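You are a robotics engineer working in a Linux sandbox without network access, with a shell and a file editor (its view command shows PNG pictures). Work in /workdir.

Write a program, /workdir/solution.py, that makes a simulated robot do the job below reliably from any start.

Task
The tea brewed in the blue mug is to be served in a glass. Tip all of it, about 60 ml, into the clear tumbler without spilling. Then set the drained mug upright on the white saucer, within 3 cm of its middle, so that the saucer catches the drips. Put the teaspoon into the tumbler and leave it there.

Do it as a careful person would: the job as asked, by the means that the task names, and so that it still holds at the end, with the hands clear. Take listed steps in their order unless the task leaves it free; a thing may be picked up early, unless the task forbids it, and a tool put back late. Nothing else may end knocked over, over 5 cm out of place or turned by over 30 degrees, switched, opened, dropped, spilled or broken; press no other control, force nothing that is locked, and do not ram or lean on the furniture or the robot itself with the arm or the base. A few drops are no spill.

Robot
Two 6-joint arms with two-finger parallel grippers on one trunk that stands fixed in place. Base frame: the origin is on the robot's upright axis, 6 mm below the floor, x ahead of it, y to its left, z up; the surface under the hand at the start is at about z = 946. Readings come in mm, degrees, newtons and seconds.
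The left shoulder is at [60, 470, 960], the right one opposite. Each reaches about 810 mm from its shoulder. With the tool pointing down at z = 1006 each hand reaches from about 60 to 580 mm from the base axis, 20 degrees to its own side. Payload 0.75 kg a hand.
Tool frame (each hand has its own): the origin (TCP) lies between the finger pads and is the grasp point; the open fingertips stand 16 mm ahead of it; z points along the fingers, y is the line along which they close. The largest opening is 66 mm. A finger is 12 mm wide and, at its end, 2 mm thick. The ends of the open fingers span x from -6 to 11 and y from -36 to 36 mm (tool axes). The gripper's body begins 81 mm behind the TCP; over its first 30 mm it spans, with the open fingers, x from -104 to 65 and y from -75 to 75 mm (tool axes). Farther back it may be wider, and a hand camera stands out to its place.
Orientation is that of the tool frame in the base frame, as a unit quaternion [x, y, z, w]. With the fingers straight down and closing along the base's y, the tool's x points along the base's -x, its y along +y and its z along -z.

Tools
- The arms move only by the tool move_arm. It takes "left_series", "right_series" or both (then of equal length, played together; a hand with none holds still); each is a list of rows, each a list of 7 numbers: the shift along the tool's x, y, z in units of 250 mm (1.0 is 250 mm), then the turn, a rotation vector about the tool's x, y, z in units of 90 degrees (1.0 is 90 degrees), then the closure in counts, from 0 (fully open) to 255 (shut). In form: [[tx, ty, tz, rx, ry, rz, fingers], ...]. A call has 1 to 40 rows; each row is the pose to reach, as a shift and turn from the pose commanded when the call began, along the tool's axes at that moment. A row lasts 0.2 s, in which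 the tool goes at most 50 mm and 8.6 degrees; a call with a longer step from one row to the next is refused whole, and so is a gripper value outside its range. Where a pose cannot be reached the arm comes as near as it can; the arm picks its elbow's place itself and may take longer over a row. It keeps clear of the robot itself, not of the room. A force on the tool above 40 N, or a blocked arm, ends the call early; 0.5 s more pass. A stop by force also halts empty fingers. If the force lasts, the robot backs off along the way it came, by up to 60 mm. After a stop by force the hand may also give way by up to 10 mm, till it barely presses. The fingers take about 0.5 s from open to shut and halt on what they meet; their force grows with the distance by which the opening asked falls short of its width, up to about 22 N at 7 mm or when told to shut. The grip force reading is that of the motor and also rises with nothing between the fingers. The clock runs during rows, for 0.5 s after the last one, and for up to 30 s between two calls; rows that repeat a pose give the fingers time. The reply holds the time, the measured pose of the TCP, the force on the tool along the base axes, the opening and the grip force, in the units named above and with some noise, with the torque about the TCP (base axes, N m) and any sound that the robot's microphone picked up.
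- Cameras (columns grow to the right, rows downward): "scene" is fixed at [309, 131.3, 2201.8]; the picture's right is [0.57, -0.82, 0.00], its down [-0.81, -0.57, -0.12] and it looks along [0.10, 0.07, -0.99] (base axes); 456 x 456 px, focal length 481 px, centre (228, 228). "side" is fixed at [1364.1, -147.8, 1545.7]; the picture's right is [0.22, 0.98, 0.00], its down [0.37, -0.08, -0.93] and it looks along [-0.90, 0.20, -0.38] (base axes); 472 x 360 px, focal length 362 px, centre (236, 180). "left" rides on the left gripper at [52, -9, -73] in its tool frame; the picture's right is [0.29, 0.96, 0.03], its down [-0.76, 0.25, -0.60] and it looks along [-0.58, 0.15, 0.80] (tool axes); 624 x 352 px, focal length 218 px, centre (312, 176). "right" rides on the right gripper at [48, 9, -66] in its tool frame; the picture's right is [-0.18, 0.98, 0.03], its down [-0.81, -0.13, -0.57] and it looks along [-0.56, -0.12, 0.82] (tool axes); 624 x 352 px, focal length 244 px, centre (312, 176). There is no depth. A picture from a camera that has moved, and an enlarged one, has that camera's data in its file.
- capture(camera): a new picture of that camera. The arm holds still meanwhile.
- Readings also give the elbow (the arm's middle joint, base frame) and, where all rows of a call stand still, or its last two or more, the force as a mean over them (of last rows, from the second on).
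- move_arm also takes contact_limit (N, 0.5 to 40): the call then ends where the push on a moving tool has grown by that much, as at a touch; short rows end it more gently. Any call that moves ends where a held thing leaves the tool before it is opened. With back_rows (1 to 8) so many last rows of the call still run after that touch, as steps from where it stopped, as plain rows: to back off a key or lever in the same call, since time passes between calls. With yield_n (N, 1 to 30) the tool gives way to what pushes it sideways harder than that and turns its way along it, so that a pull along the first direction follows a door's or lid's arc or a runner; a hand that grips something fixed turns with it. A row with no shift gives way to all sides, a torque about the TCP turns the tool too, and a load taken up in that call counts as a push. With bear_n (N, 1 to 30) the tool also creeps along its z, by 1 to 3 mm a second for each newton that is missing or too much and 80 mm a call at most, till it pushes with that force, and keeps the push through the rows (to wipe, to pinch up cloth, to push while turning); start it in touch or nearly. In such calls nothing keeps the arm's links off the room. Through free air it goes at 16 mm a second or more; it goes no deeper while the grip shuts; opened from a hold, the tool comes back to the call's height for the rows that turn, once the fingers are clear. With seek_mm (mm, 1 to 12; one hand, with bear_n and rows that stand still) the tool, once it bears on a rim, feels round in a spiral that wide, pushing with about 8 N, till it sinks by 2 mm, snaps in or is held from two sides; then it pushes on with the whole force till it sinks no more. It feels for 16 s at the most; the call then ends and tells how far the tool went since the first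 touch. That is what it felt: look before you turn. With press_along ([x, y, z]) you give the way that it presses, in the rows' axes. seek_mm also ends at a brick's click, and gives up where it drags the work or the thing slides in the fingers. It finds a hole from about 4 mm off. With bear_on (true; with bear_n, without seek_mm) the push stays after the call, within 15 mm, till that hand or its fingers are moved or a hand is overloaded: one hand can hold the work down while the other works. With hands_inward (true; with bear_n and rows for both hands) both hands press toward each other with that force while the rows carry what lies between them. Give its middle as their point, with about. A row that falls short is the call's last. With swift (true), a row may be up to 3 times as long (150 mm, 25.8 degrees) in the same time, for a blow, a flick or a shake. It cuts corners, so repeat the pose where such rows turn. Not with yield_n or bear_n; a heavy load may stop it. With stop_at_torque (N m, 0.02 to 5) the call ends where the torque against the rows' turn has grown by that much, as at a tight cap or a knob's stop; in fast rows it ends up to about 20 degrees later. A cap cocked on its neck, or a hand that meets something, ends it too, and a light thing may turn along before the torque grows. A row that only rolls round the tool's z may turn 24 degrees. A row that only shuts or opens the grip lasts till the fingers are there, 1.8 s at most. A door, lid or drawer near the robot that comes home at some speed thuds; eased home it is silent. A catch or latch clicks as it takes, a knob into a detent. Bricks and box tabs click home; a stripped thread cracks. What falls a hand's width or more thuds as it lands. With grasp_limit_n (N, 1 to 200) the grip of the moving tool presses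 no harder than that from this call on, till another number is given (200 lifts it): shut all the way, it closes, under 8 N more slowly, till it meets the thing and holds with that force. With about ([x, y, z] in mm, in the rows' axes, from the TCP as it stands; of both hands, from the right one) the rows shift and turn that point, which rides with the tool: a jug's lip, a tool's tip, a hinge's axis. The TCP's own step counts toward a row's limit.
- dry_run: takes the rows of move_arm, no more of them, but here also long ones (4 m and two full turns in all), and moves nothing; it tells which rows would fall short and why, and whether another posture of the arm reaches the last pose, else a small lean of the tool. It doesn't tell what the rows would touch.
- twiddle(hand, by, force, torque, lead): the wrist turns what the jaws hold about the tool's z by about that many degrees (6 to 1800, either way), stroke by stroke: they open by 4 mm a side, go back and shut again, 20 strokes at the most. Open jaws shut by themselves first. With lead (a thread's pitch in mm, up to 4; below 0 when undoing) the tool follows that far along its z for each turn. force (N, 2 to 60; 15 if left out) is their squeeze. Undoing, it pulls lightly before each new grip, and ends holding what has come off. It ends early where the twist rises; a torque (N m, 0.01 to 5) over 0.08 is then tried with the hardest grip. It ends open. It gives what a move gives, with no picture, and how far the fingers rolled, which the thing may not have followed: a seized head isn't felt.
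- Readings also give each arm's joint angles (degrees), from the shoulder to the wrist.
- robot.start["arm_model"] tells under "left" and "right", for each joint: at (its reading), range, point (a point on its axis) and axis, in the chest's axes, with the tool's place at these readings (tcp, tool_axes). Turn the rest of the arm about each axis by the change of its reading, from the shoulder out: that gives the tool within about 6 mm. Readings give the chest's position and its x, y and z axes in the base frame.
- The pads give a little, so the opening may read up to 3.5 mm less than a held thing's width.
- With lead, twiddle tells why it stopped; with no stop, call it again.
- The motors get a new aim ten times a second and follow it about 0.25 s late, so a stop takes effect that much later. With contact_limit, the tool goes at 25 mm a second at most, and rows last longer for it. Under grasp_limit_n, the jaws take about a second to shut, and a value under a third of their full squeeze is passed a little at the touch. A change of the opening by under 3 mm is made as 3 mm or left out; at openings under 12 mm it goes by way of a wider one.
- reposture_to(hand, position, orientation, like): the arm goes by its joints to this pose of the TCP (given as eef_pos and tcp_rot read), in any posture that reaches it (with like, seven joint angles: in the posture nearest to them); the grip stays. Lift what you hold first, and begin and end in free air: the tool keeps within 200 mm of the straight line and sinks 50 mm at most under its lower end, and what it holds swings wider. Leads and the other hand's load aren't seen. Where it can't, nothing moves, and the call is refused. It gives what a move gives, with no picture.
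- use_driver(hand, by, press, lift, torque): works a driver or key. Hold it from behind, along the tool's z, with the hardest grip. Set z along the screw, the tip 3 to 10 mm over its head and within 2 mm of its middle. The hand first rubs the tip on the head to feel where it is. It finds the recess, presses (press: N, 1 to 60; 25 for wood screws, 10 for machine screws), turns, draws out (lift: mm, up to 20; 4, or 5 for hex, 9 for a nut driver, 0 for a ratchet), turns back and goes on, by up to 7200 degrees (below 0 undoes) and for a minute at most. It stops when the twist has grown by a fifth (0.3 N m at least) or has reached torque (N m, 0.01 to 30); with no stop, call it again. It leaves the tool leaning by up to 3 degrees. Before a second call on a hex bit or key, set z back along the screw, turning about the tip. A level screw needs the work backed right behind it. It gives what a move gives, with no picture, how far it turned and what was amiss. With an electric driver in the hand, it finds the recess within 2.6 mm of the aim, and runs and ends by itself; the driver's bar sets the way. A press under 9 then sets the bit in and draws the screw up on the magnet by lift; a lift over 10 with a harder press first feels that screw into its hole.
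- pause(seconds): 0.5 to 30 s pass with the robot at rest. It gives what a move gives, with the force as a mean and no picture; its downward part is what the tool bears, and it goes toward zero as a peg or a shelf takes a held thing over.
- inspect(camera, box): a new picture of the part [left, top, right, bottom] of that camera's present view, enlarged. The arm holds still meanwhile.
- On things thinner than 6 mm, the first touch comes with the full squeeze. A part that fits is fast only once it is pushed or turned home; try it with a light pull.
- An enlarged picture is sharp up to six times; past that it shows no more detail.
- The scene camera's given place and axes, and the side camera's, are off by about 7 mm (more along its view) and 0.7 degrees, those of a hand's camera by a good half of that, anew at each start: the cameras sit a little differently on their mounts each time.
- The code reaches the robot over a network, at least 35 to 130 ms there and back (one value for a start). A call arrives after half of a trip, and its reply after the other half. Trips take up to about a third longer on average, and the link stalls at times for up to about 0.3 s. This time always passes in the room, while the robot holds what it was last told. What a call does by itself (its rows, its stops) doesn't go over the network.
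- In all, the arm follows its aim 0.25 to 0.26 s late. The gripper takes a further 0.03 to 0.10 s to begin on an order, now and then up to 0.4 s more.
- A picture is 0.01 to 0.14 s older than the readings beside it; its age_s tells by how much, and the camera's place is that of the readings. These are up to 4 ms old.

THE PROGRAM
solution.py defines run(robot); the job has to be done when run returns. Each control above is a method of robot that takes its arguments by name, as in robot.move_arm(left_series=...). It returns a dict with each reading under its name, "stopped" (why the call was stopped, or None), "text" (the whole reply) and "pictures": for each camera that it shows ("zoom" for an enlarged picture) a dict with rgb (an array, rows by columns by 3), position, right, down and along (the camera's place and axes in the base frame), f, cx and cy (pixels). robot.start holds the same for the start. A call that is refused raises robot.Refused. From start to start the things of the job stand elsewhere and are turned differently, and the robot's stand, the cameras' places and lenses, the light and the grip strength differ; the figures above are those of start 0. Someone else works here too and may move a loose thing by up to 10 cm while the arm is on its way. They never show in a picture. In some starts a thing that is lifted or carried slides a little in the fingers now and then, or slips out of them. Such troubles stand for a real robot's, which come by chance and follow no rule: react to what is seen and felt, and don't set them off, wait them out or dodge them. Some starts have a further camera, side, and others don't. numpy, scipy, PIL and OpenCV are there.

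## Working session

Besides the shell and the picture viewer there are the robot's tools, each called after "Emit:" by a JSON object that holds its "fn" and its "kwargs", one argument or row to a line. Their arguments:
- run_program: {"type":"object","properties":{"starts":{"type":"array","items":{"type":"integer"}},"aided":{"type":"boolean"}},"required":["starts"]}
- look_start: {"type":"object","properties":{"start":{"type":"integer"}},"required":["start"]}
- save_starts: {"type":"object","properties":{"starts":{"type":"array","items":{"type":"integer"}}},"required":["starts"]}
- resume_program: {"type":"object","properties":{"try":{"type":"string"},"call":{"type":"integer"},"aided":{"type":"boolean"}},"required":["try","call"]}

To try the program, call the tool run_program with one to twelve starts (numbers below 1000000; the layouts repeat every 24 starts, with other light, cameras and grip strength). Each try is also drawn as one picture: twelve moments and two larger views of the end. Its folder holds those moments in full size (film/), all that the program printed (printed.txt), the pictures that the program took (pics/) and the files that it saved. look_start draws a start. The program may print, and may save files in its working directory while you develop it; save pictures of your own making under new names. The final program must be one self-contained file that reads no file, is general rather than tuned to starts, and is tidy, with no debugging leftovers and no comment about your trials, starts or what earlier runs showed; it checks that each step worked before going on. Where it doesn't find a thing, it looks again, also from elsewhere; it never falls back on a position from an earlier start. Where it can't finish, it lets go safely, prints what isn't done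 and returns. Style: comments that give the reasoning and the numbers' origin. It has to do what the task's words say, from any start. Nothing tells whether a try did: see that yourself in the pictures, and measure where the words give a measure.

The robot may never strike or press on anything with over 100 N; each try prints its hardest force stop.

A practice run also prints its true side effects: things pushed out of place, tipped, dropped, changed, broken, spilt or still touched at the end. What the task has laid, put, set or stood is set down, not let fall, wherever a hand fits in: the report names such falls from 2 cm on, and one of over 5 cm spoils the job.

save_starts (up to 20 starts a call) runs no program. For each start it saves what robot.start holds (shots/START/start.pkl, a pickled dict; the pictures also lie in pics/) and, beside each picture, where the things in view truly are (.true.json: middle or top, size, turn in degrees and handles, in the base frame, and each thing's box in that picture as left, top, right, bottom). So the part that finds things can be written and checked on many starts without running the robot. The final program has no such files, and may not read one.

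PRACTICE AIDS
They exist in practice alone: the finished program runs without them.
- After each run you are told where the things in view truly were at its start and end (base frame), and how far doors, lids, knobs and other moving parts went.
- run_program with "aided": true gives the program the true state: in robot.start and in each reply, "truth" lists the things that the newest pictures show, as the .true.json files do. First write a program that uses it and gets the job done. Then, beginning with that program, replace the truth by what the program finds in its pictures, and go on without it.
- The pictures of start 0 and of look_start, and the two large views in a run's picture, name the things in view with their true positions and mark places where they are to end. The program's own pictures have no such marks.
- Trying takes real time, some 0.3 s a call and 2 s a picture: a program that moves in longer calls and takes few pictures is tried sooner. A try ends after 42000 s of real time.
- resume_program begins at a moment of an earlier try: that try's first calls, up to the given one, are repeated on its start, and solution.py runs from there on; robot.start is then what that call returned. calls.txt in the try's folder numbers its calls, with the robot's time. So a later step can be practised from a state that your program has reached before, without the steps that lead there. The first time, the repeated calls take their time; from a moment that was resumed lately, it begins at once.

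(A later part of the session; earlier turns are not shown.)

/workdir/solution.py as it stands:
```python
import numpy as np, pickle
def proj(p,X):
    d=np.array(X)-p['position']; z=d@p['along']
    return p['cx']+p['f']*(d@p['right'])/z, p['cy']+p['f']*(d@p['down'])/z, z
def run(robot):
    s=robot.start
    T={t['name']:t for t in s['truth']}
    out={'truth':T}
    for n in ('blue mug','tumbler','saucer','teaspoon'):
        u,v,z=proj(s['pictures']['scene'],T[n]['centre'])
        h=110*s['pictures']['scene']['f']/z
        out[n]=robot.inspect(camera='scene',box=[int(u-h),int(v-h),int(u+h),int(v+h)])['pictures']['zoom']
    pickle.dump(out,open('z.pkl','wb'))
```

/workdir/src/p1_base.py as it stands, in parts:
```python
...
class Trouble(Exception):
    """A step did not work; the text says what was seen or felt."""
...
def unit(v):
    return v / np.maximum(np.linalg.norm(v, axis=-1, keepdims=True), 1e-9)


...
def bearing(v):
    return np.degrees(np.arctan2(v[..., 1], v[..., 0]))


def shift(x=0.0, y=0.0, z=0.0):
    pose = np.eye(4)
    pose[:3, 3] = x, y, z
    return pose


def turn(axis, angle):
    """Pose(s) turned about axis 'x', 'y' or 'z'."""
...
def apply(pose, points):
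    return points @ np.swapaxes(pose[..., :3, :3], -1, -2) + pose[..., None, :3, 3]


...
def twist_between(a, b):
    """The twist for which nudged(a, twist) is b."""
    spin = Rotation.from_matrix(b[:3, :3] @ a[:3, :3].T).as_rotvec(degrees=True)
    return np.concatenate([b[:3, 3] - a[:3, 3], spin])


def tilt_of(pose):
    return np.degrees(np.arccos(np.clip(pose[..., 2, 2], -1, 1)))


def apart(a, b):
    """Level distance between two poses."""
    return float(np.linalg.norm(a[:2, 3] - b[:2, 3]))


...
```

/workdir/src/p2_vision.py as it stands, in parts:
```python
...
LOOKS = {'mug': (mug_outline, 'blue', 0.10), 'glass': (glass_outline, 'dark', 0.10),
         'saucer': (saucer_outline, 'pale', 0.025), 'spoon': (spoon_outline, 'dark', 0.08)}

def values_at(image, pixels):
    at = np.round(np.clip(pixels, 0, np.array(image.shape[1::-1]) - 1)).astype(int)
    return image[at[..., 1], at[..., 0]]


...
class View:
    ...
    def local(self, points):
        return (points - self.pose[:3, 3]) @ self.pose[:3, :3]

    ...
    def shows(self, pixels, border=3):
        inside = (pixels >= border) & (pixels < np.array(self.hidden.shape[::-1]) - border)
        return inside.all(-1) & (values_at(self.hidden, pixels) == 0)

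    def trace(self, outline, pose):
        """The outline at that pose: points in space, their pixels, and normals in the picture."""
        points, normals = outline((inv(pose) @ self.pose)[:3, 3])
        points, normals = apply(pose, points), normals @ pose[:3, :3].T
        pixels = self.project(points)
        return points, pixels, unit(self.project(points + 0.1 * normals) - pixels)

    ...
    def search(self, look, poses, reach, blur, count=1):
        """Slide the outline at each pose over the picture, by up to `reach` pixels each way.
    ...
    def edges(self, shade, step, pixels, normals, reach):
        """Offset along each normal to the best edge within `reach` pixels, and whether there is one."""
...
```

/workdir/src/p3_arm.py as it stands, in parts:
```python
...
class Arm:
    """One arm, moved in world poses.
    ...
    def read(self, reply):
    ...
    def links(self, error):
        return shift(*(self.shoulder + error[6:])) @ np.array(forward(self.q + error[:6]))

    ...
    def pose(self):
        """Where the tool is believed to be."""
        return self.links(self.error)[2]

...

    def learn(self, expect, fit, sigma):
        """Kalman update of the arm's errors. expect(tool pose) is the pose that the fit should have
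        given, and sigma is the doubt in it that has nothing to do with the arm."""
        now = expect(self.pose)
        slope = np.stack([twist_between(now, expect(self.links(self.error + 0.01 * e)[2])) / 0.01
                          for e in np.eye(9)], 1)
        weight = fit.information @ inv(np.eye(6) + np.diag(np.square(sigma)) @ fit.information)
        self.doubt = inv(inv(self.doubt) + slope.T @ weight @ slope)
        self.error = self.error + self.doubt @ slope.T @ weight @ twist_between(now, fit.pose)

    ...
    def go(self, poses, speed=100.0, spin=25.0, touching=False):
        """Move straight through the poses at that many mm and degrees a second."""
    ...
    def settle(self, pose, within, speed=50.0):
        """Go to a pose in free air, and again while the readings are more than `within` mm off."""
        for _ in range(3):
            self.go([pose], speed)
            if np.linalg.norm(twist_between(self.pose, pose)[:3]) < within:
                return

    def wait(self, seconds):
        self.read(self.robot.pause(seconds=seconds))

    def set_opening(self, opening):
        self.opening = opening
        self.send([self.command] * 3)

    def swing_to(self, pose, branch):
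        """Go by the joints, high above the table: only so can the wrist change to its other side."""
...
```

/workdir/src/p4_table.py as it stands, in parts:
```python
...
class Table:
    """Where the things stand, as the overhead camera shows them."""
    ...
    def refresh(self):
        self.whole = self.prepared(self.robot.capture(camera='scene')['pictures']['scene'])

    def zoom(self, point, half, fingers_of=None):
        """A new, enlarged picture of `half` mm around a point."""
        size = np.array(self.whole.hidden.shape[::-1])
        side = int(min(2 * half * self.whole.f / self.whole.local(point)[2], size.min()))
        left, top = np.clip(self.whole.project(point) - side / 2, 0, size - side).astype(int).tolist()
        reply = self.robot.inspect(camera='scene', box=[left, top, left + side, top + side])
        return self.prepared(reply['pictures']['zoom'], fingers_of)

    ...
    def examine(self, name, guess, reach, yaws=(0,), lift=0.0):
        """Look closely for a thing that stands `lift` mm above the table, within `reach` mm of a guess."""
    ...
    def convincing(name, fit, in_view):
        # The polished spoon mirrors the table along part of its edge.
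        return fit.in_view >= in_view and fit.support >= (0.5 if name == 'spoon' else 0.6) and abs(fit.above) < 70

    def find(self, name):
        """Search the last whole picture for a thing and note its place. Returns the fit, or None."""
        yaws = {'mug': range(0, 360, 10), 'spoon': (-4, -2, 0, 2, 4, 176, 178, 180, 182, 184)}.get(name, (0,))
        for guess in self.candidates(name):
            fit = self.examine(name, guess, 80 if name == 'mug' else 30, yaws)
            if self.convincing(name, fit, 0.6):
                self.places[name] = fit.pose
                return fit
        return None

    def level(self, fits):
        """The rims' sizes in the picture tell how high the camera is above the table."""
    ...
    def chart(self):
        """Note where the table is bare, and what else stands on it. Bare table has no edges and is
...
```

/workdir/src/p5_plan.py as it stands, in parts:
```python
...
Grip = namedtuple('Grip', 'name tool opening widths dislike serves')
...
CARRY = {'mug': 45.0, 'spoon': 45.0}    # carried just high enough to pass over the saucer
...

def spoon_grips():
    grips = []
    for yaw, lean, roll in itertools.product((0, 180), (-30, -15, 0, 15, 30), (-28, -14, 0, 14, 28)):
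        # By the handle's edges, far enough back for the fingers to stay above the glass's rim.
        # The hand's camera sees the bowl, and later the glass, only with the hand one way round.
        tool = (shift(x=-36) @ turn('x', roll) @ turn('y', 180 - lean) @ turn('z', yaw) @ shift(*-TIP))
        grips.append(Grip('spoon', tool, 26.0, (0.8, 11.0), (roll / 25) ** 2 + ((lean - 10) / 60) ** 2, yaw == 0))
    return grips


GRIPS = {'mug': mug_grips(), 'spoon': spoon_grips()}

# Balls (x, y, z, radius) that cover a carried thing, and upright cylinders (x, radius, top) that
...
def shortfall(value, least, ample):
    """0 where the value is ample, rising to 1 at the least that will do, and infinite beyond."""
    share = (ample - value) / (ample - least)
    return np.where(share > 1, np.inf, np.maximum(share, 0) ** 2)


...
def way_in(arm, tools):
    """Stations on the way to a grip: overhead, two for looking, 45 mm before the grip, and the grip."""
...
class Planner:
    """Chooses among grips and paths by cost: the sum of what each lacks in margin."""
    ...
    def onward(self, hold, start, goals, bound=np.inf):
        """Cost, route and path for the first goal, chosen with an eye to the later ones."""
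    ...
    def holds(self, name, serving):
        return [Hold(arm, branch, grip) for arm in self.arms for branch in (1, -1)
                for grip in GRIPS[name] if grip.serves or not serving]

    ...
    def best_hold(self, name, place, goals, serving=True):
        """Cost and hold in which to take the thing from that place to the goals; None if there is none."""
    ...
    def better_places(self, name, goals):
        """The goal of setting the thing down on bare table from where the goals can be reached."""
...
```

View /workdir/v/a.png

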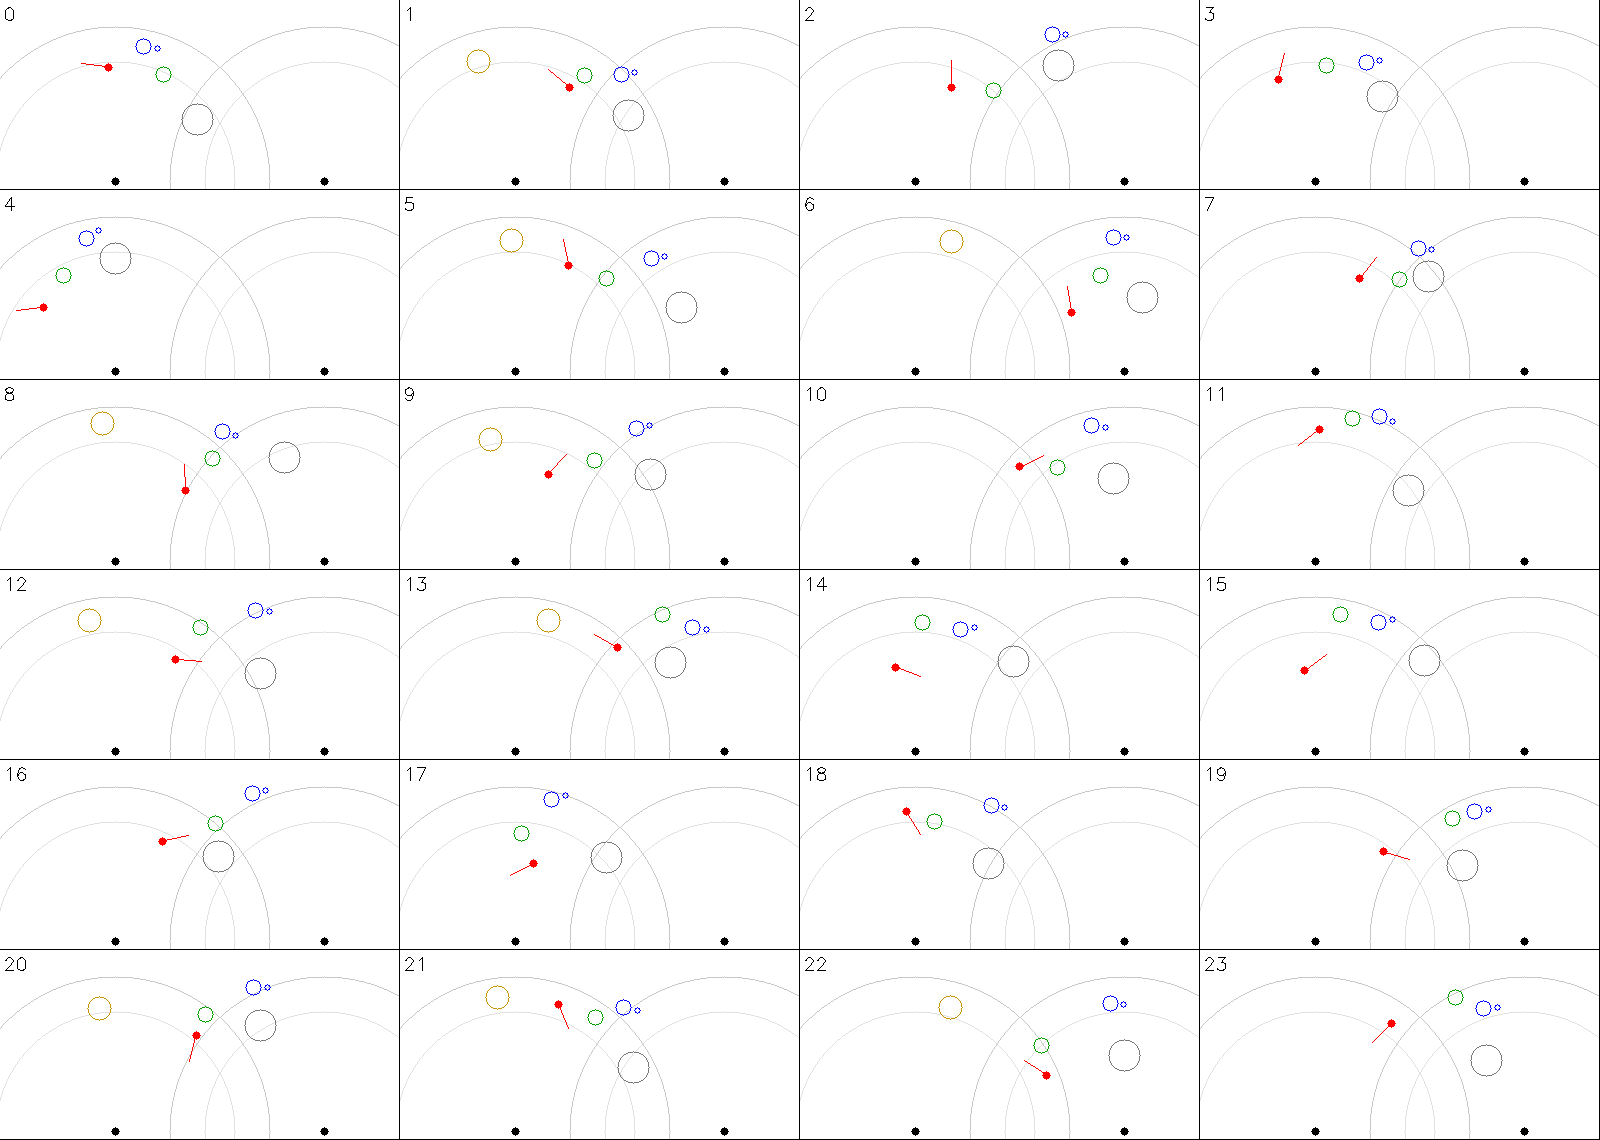

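```bash
cd /workdir && python3 - <<'EOF'
s=open('src/p5_plan.py').read()
a=s.index("def spoon_grips");b=s.index("GRIPS = ")
s=s[:a]+'''def spoon_grips():
    grips = []
    for x, yaw, lean, roll in itertools.product((-36, -12), (0, 180), range(-42, 43, 14), range(-28, 29, 14)):
        # By the handle's edges. To serve, the fingers must be far enough back to stay above the
        # glass's rim, and the hand that way round in which its camera sees the bowl.
        tool = shift(x) @ turn('x', roll) @ turn('y', 180 - lean) @ turn('z', yaw) @ shift(*-TIP)
        dislike = (roll / 25) ** 2 + (lean / 42) ** 4
        grips.append(Grip('spoon', tool, 26.0, (0.8, 11.0), dislike, x == -36 and yaw == 0))
    return grips


'''+s[b:]
s=s.replace('''    """0 where the value is ample, rising to 1 at the least that will do, and infinite beyond."""
    share = (ample - value) / (ample - least)
    return np.where(share > 1, np.inf, np.maximum(share, 0) ** 2)''','''    """0 where the value is ample, rising steeply toward the least that will do, infinite beyond."""
    share = np.maximum((ample - value) / (ample - least), 0)
    return np.where(share > 1, np.inf, share ** 2 + 2 * share ** 8)''')
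open('src/p5_plan.py','w').write(s)

s=open('src/p2_vision.py').read()
s=s.replace('''def values_at(''','''def counted_from(frame, look):
    """The same look with another frame of the thing as its origin."""
    outline, kind, step = look
    back = inv(frame)

    def moved(eye):
        points, normals = outline(apply(frame, eye[None])[0])
        return apply(back, points), normals @ back[:3, :3].T
    return moved, kind, step


def values_at(''')
open('src/p2_vision.py','w').write(s)

s=open('src/p3_arm.py').read()
s=s.replace('''    def wait(self''','''    def touch_down(self, pose):
        """Lower the tool through a pose till it, or what it holds, rests on something. The force
        reading drowns in friction, but the soft joints then stay behind, at about 0.5 N a mm."""
        self.settle(shift(z=12) @ pose, 2.5)
        for height in range(8, -33, -4):
            self.go([shift(z=height) @ pose], 12.0, touching=True)
            if self.pose[2, 3] - self.goal[2, 3] > 5.0:
                return
        raise Trouble(f'the {self.side} hand met nothing on its way down')

    def wait(self''')
open('src/p3_arm.py','w').write(s)

s=open('src/p4_table.py').read()
s=s.replace('''            if self.convincing(name, fit, 0.6):
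                self.places[name] = fit.pose
                return fit
        return None
''','''            if name == 'mug':
                fit = self.examine(name, fit.pose, 8, (-6, -3, 0, 3, 6))
            if self.convincing(name, fit, 0.6):
                self.places[name] = fit.pose
                return fit
        return None

    def confirm(self, name):
        """Make sure that nobody has moved a thing, as far as the arms leave it in view."""
        place = self.places[name]
        fit = self.examine(name, place, 4)
        if fit.in_view > 0.4 and (fit.support < 0.35 or apart(fit.pose, place) > 7):
            raise Trouble(f'the {name} is no longer where it was')
''')
open('src/p4_table.py','w').write(s)
EOF
cat > src/p6_job.py <<'EOF'
# ---------------------------------------------------------------- the job
Step = namedtuple('Step', 'text thing target goal action')


class Job:
    def __init__(self, robot):
        self.robot = robot
        self.arms = [Arm(robot, side) for side in ('left', 'right')]
        self.table = Table(robot, self.arms)
        self.planner = Planner(self.table, self.arms)
        self.hold = None
        self.steps = [Step('tip the tea into the tumbler', 'mug', 'glass', pouring, self.pour),
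                      Step('set the mug on the saucer', 'mug', 'saucer', onto_saucer, self.stand_on_saucer),
                      Step('put the spoon into the tumbler', 'spoon', 'glass', into_glass, self.put_in_glass)]

    # ------------------------------------------------------------ looking
    def survey(self, names):
        self.table.refresh()
        fits = {name: self.table.find(name) for name in names}
        for name, fit in fits.items():
            if not fit:
                raise Trouble(f'the {name} is not to be seen')
        self.table.chart()
        return fits

    def sight(self, arm, name):
        """Correct the arm by a thing on the table that its camera shows. Returns whether it did."""
        view, look, place = arm.view(), LOOKS[name], self.table.places[name]
        self.table.confirm(name)
        sight = view.trace(look[0], place)[0].mean(0) - view.pose[:3, 3]
        reach = 8 + 3 * arm.scatter()
        depths = np.linspace(-0.7, 0.7, 7) * reach
        guess = view.search(look, [shift(*(d * unit(sight))) @ place for d in depths],
                            reach * view.f / np.linalg.norm(sight), 2.0)[0][1]
        for slack in (6, 3):
            fit = view.fit(look, guess, [8, 8, 8, 3, 3, 0.01 if name == 'glass' else 4], slack)
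            guess = fit.pose
        if fit.in_view < 0.2 or fit.support < 0.5:
            return False
        believed = arm.pose
        arm.learn(lambda tool: believed @ inv(tool) @ place, fit, [0.7, 0.7, 0.7, 1.5, 1.5, 2])
        return True

    def carried(self):
        """Where the held thing is believed to be."""
        return self.hold.arm.pose @ inv(self.hold.grip.tool)

    def check_hold(self):
        """See by the hand's camera how the thing sits in the fingers now."""
        arm, _, grip = self.hold
        view, look = arm.view(), counted_from(grip.tool, LOOKS[grip.name])
        view.pose = arm.mount
        swings = [turn('x', a) @ turn('y', b) for a in (-8, -4, 0, 4, 8) for b in (-8, -4, 0, 4, 8)]
        guess = view.search(look, swings, 12, 2.0)[0][1]
        for slack in (6, 3):
            fit = view.fit(look, guess, [3, 2, 3, 6, 6, 6], slack)
            guess = fit.pose
        if fit.in_view > 0.15 and fit.support > 0.5:
            self.hold = self.hold._replace(grip=grip._replace(tool=grip.tool @ inv(fit.pose)))

    def sight_from_above(self):
        """Correct the arm by where the overhead camera shows the mug that it holds."""
        self.check_hold()
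        arm, _, grip = self.hold
        middle = (self.carried() @ shift(z=60))[:3, 3]
        view = self.table.zoom(middle, 110)
        guess = view.search(LOOKS['mug'], [self.carried()], 30 * view.f / view.local(middle)[2], 2.0)[0][1]
        fit = view.fit(LOOKS['mug'], guess, [10, 10, 10, 4, 4, 4], 5)
        if fit.support < 0.4:
            raise Trouble('the mug is not seen in the hand')
        arm.learn(lambda tool: tool @ inv(grip.tool), fit, [1, 1, 3, 2, 2, 2])

    # ------------------------------------------------------------ handling
    def take(self, hold):
        arm, branch, grip = hold
        place = self.table.places[grip.name]
        *stations, grasp = way_in(arm, place @ grip.tool)
        arm.swing_to(stations[0], branch)
        for station in stations[1:]:
            arm.go([station])
            seen = self.sight(arm, grip.name)
        if not seen:
            raise Trouble(f'the {arm.side} hand does not see the {grip.name}')
        arm.opening = grip.opening
        arm.settle(grasp @ shift(z=-30), 1.5)
        self.sight(arm, grip.name)
        if grip.name == 'spoon':
            arm.touch_down(grasp)
        else:
            arm.settle(grasp @ shift(z=-26), 1.5)
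            arm.settle(grasp, 2.0, 30.0)
        arm.set_opening(0.0)
        arm.wait(0.5)
        self.hold = hold._replace(grip=grip._replace(tool=inv(place) @ arm.pose))
        arm.loaded = float(grip.name == 'mug')
        self.carry([shift(z=CARRY[grip.name]) @ place], 50.0)
        self.check_hold()

    def carry(self, poses, speed=90.0, spin=25.0):
        arm, _, grip = self.hold
        arm.go(np.asarray(poses) @ grip.tool, speed, spin)
        if not grip.widths[0] < arm.width < grip.widths[1]:
            self.hold, arm.loaded = None, 0.0
            raise Trouble(f'the jaws read {arm.width:.1f} mm, so they do not hold the {grip.name}')

    def let_go(self):
        arm, _, grip = self.hold
        # The arm would spring up by the weight that it no longer bears.
        arm.loaded = 0.0
        arm.go([arm.pose], touching=True)
        arm.set_opening(grip.opening)
        self.hold = None
        stations = way_in(arm, arm.pose)
        arm.go(stations[3:4], 40.0)
        arm.go(stations[2::-1])
        arm.opening = OPENING
        arm.go([stations[0]])
        arm.swing_to(arm.rest, 1)

    def set_down(self, place):
        self.hold.arm.touch_down(place @ self.hold.grip.tool)
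        self.let_go()

    # ------------------------------------------------------------ the steps
    def pour(self, path):
        for stations in (path[:1], path[1:4], path[4:5]):
            self.carry(stations, 60.0, 15.0)
            self.sight_from_above()
            self.table.confirm('glass')
        self.carry(path[4:], 20.0, 5.0)
        self.hold.arm.wait(3.0)
        self.carry(path[::-1], 60.0, 20.0)

    def stand_on_saucer(self, path):
        self.sight_from_above()
        self.set_down(path[-1])
        self.table.places['mug'] = path[-1]

    def put_in_glass(self, path):
        arm = self.hold.arm
        for station in path[:2]:
            self.carry([station], 50.0)
            self.check_hold()
            self.sight(arm, 'glass')
            self.carry([station], 50.0)
        self.carry(path[2:], 30.0)
        self.let_go()

    def advance(self):
        step = self.steps[0]
        name, planner = step.thing, self.planner
        if not self.hold:
            self.survey({name, 'glass'})
        goals = [s.goal(self.table.places[s.target]) for s in self.steps if s.thing == name]
        direct = True
        if not self.hold:
            place = self.table.places[name]
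            cost, hold = planner.best_hold(name, place, goals)
            if cost > planner.REGRIP:
                detour, mover = planner.best_hold(name, place, [planner.better_places(name, goals)], serving=False)
                if detour + planner.REGRIP < cost:
                    hold, direct = mover, False
            if not hold:
                raise Trouble(f'no hand can reach the {name}')
            self.take(hold)
        _, way, path = planner.onward(self.hold, self.carried(), goals)
        if way and direct:
            self.carry(way)
            step.action(path)
            self.steps.pop(0)
            return
        _, way, path = planner.onward(self.hold, self.carried(), [planner.better_places(name, goals)])
        if not way:
            raise Trouble(f'there is no way on with the {name}')
        self.carry(way)
        self.set_down(path[-1])

    def work(self):
        self.table.level(self.survey(LOOKS))
        for _ in range(8):
            if self.steps:
                self.advance()


def run(robot):
    job = Job(robot)
    try:
        job.work()
    except (Trouble, robot.Refused) as trouble:
        print('Stopped:', trouble)
EOF
cat > devhook.py <<'EOF'

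# ======================= dev hook
import pickle as _pk, traceback as _tb, time as _tm
_L=[];_F=open('log.txt','w');_S={'clock':0,'truth':{},'n':0,'job':None,'pic':0}
def _log(*a): print(f"[{_S['n']:3d} {_S['clock']:6.1f}]",*a,file=_F,flush=True)
def _r(v,d=1): return np.round(v,d).tolist()
_NM={'mug':'blue mug','glass':'tumbler','saucer':'saucer','spoon':'teaspoon'}
class _Robot:
    def __init__(s,r): s._r=r;s.start=r.start;s.Refused=r.Refused;s._note(r.start)
    def _note(s,o):
        _S['clock']=o.get('clock',_S['clock'])
        for t in o.get('truth') or []:
            old=_S['truth'].get(t['name'])
            if old is None or np.abs(np.subtract(old['centre'],t['centre'])).max()>0.9:
                _S['truth'][t['name']]=t
                if t['name'] in _NM.values() or old: _log('   TRUTH',{k:v for k,v in t.items() if k not in('box','boxes')})
    def __getattr__(s,k):
        f=getattr(s._r,k)
        def g(**kw):
            try: o=f(**kw)
            except Exception as e: _log('REFUSED',k,e);raise
            _S['n']+=1;s._note(o)
            tx=o.get('text','')
            if o.get('stopped'): _log('STOPPED',k,o['stopped'])
            for key in o:
                if 'sound' in key and o[key]: _log('SOUND',o[key])
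            _L.append((_S['n'],k,tx[:1500]))
            return o
        return g
def _wrap(cls,name,before=None,after=None):
    f=getattr(cls,name)
    def g(self,*a,**kw):
        b=before(self,*a,**kw) if before else None
        try: o=f(self,*a,**kw)
        except Trouble as e:
            if not getattr(e,'seen',0): e.seen=1;_log('TROUBLE in',name,e)
            raise
        if after: after(self,o,b,*a,**kw)
        return o
    setattr(cls,name,g)
def _fit(view,fit,b,look,guess,sigma,slack=4.0):
    who=[f.name for f in _tb.extract_stack() if f.name not in('g','_fit','fit','<genexpr>','<dictcomp>','<listcomp>')][-2:]
    if who[-1]=='find_mount': return
    im=(255*(view.rgb/255.)**.75).astype('u1');im[view.hidden>0,1]//=2;im=np.ascontiguousarray(im)
    for u,v in view.trace(look[0],fit.pose)[1]:
        if abs(u)<3000 and abs(v)<3000: cv2.circle(im,(int(round(u)),int(round(v))),1,(255,0,0),-1)
    if not hasattr(view,'num'): _S['pic']+=1;view.num=_S['pic']
    tag=f"{view.num} {who[0]}.{who[1]} v{fit.in_view:.2f} s{fit.support:.2f}"
    cv2.putText(im,tag,(4,20),0,.7,(0,255,0),2);cv2.imwrite(f'f{view.num:03d}.jpg',im[...,::-1])
    _log('  fit',tag,look[1],_r(twist_between(guess,fit.pose)))
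_wrap(View,'fit',None,_fit)
_wrap(Arm,'learn',lambda s,*a:s.pose,lambda s,o,b,expect,fit,sigma:_log('  learn',s.side,'d',_r(twist_between(b,s.pose)),'res',_r(twist_between(expect(s.pose),fit.pose)),'err',_r(s.error),'sc',_r(s.scatter())))
_wrap(Arm,'follow',None,lambda s,o,b,path,touching=False:_log(' move',s.side[0],len(path),'at',_r(s.pose[:3,3],0),'off',_r(twist_between(path[-1],s.pose)),'q',_r(s.q,0),'w',s.width,'T' if touching else ''))
_wrap(Arm,'swing_to',None,lambda s,o,b,pose,br:_log(' swing',s.side[0],'at',_r(s.pose[:3,3],0),'off',_r(twist_between(pose,s.pose)),'q',_r(s.q,0)))
_wrap(Arm,'set_opening',None,lambda s,o,b,w:_log(' open',w,s.width))
def _view(s,v,b):
    j=_S['job'];_pk.dump(dict(rgb=v.rgb,pose=v.pose,f=v.f,centre=v.centre,hidden=v.hidden,mount=s.mount,tool=s.pose,places=dict(j.table.places),grip=j.hold and j.hold.grip.tool,truth=dict(_S['truth']),width=s.width),open(f"h{_S['pic']+1:03d}.pkl",'wb'))
_wrap(Arm,'view',None,_view)
_wrap(Table,'find',None,lambda s,o,b,name,*a:_log('find',name,o and (_r(o.pose[:3,3]),_r(bearing(o.pose[:3,0])),'above',_r(o.above))))
_wrap(Table,'level',None,lambda s,o,b,f:_log('level',_r(s.rise),{k:_r(p[:2,3]) for k,p in s.places.items()}))
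_wrap(Table,'confirm')
def _hd(h): return h and f"{h.arm.side} {h.branch} {h.grip.name} p{_r(h.grip.tool[:3,3],0)} z{_r(h.grip.tool[:3,2],2)} x{_r(h.grip.tool[:3,0],2)} serves={h.grip.serves}"
_wrap(Planner,'best_hold',None,lambda s,o,b,*a,**k:_log('best_hold',_r(o[0],2),_hd(o[1])))
def _car(j,*a,**k):
    if not j.hold: return
    P=j.carried();n=j.hold.grip.name;pt=(P@(shift(73,0,55) if n=='mug' else shift(0,0,7)))[:3,3];s=''
    t=_S['truth'].get(_NM[n]);g=_S['truth'].get('tumbler')
    if t and g:
        off=np.array([*g['centre'][:2],g['foot_top_z'][0]])-j.table.places['glass'][:3,3]
        try:
            tp=t['centre']
            if n=='mug':
                h=t['handles'];h=h[0] if isinstance(h,list) and not np.isscalar(h[0]) else h
                tp=h if not isinstance(h,dict) else [v for v in h.values() if isinstance(v,list) and len(v)==3][0]
            s=f'TRUE-BELIEF {_r(np.array(tp)-off-pt)}'
        except Exception as e: s=repr(e)
    _log('  held',n,_r(pt),'tilt',_r(tilt_of(P)),'yaw',_r(bearing(P[:3,0])),s)
for _n in('carry','check_hold','sight_from_above'): _wrap(Job,_n,None,_car)
for _n in [k for k in vars(Job) if k in('take','pour','stand_on_saucer','put_in_glass','set_down','let_go','recover','survey','sight')]:
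    _wrap(Job,_n,(lambda n:lambda j,*a,**k:(_S.update(job=j),n!='sight' and _log('==',n)))(_n))
_run=run
def run(robot):
    try: _run(_Robot(robot))
    except Exception: _log(_tb.format_exc());print(_tb.format_exc()[-400:])
    _log('END');print('clock',_S['clock'],'calls',_S['n']);_pk.dump(_L,open('texts.pkl','wb'))
EOF
python3 - <<'EOF'
s=open('/workdir/src/p3_arm.py').read()
s=s.replace('''    def learn(self''','''    def scatter(self):
        """How far the TCP may be from where it is believed to be (one sigma, the worst way)."""
        slope = np.stack([self.links(self.error + e)[2, :3, 3] - self.pose[:3, 3] for e in np.eye(9)], 1)
        return float(np.sqrt(np.linalg.eigvalsh(slope @ self.doubt @ slope.T)[-1]))

    def learn(self''')
open('/workdir/src/p3_arm.py','w').write(s)
EOF
cat > build.sh <<'EOF'
#!/bin/sh
cd /workdir; cat src/p[1-9]_*.py > solution.py
[ "$1" = dev ] && cat devhook.py >> solution.py
python3 -c "import ast;ast.parse(open('/workdir/solution.py').read())"; wc -l solution.py
EOF
chmod +x build.sh; ./build.sh dev; python3 t6.py spoon 10 13 19
```

```text
1377 solution.py
10 o1 | l+1 z=(-0.67,-0.18,-0.72) X 4.38 ASIDE [420.  40.] 60 2.77 | r+1 z=(0.47,0.00,-0.88) 1.62 >2 1.42 1.0s
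13 o1 NO HOLD 0.6s
19 o0 | r-1 z=(0.67,0.18,-0.72) 8.30 >2 6.01 0.1s
```

Emit:
{"fn": "run_program", "kwargs": {
  "starts": [14],
  "aided": true
}}

```text
start 14: the program ran to its end; ended at 72 s after 68 calls; force stops 0; side effects: none; picture: runs/009_start14/film.png
truly, at the start (base frame, mm): blue mug middle [613.0, 249.0, 994.0], turned -80.0 degrees; tumbler middle [640.0, 437.0, 993.0], turned -108.0 degrees; saucer middle [468.0, 30.0, 957.0], turned 11.0 degrees; teaspoon middle [423.0, 515.0, 954.0], turned 69.0 degrees; bamboo trivet middle [491.0, -192.0, 950.0], turned -62.0 degrees
truly, at the end (base frame, mm): blue mug middle [464.0, 14.0, 1000.0], turned -109.0 degrees; tumbler middle [640.0, 437.0, 993.0], turned -108.0 degrees; saucer middle [468.0, 30.0, 957.0], turned 11.0 degrees; teaspoon middle [423.0, 515.0, 954.0], turned 69.0 degrees; bamboo trivet middle [491.0, -192.0, 950.0], turned -62.0 degrees
truly, parts that move: near cable flap turns from 0 (shut) to 100 (open) degrees: -0 at the start, -0 to -0 on the way, -0 at the end; far cable flap turns from 0 (shut) to 100 (open) degrees: -0 at the start, -0 to -0 on the way, -0 at the end
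Stopped: the spoon is not to be seen
clock 71.0 calls 68
```

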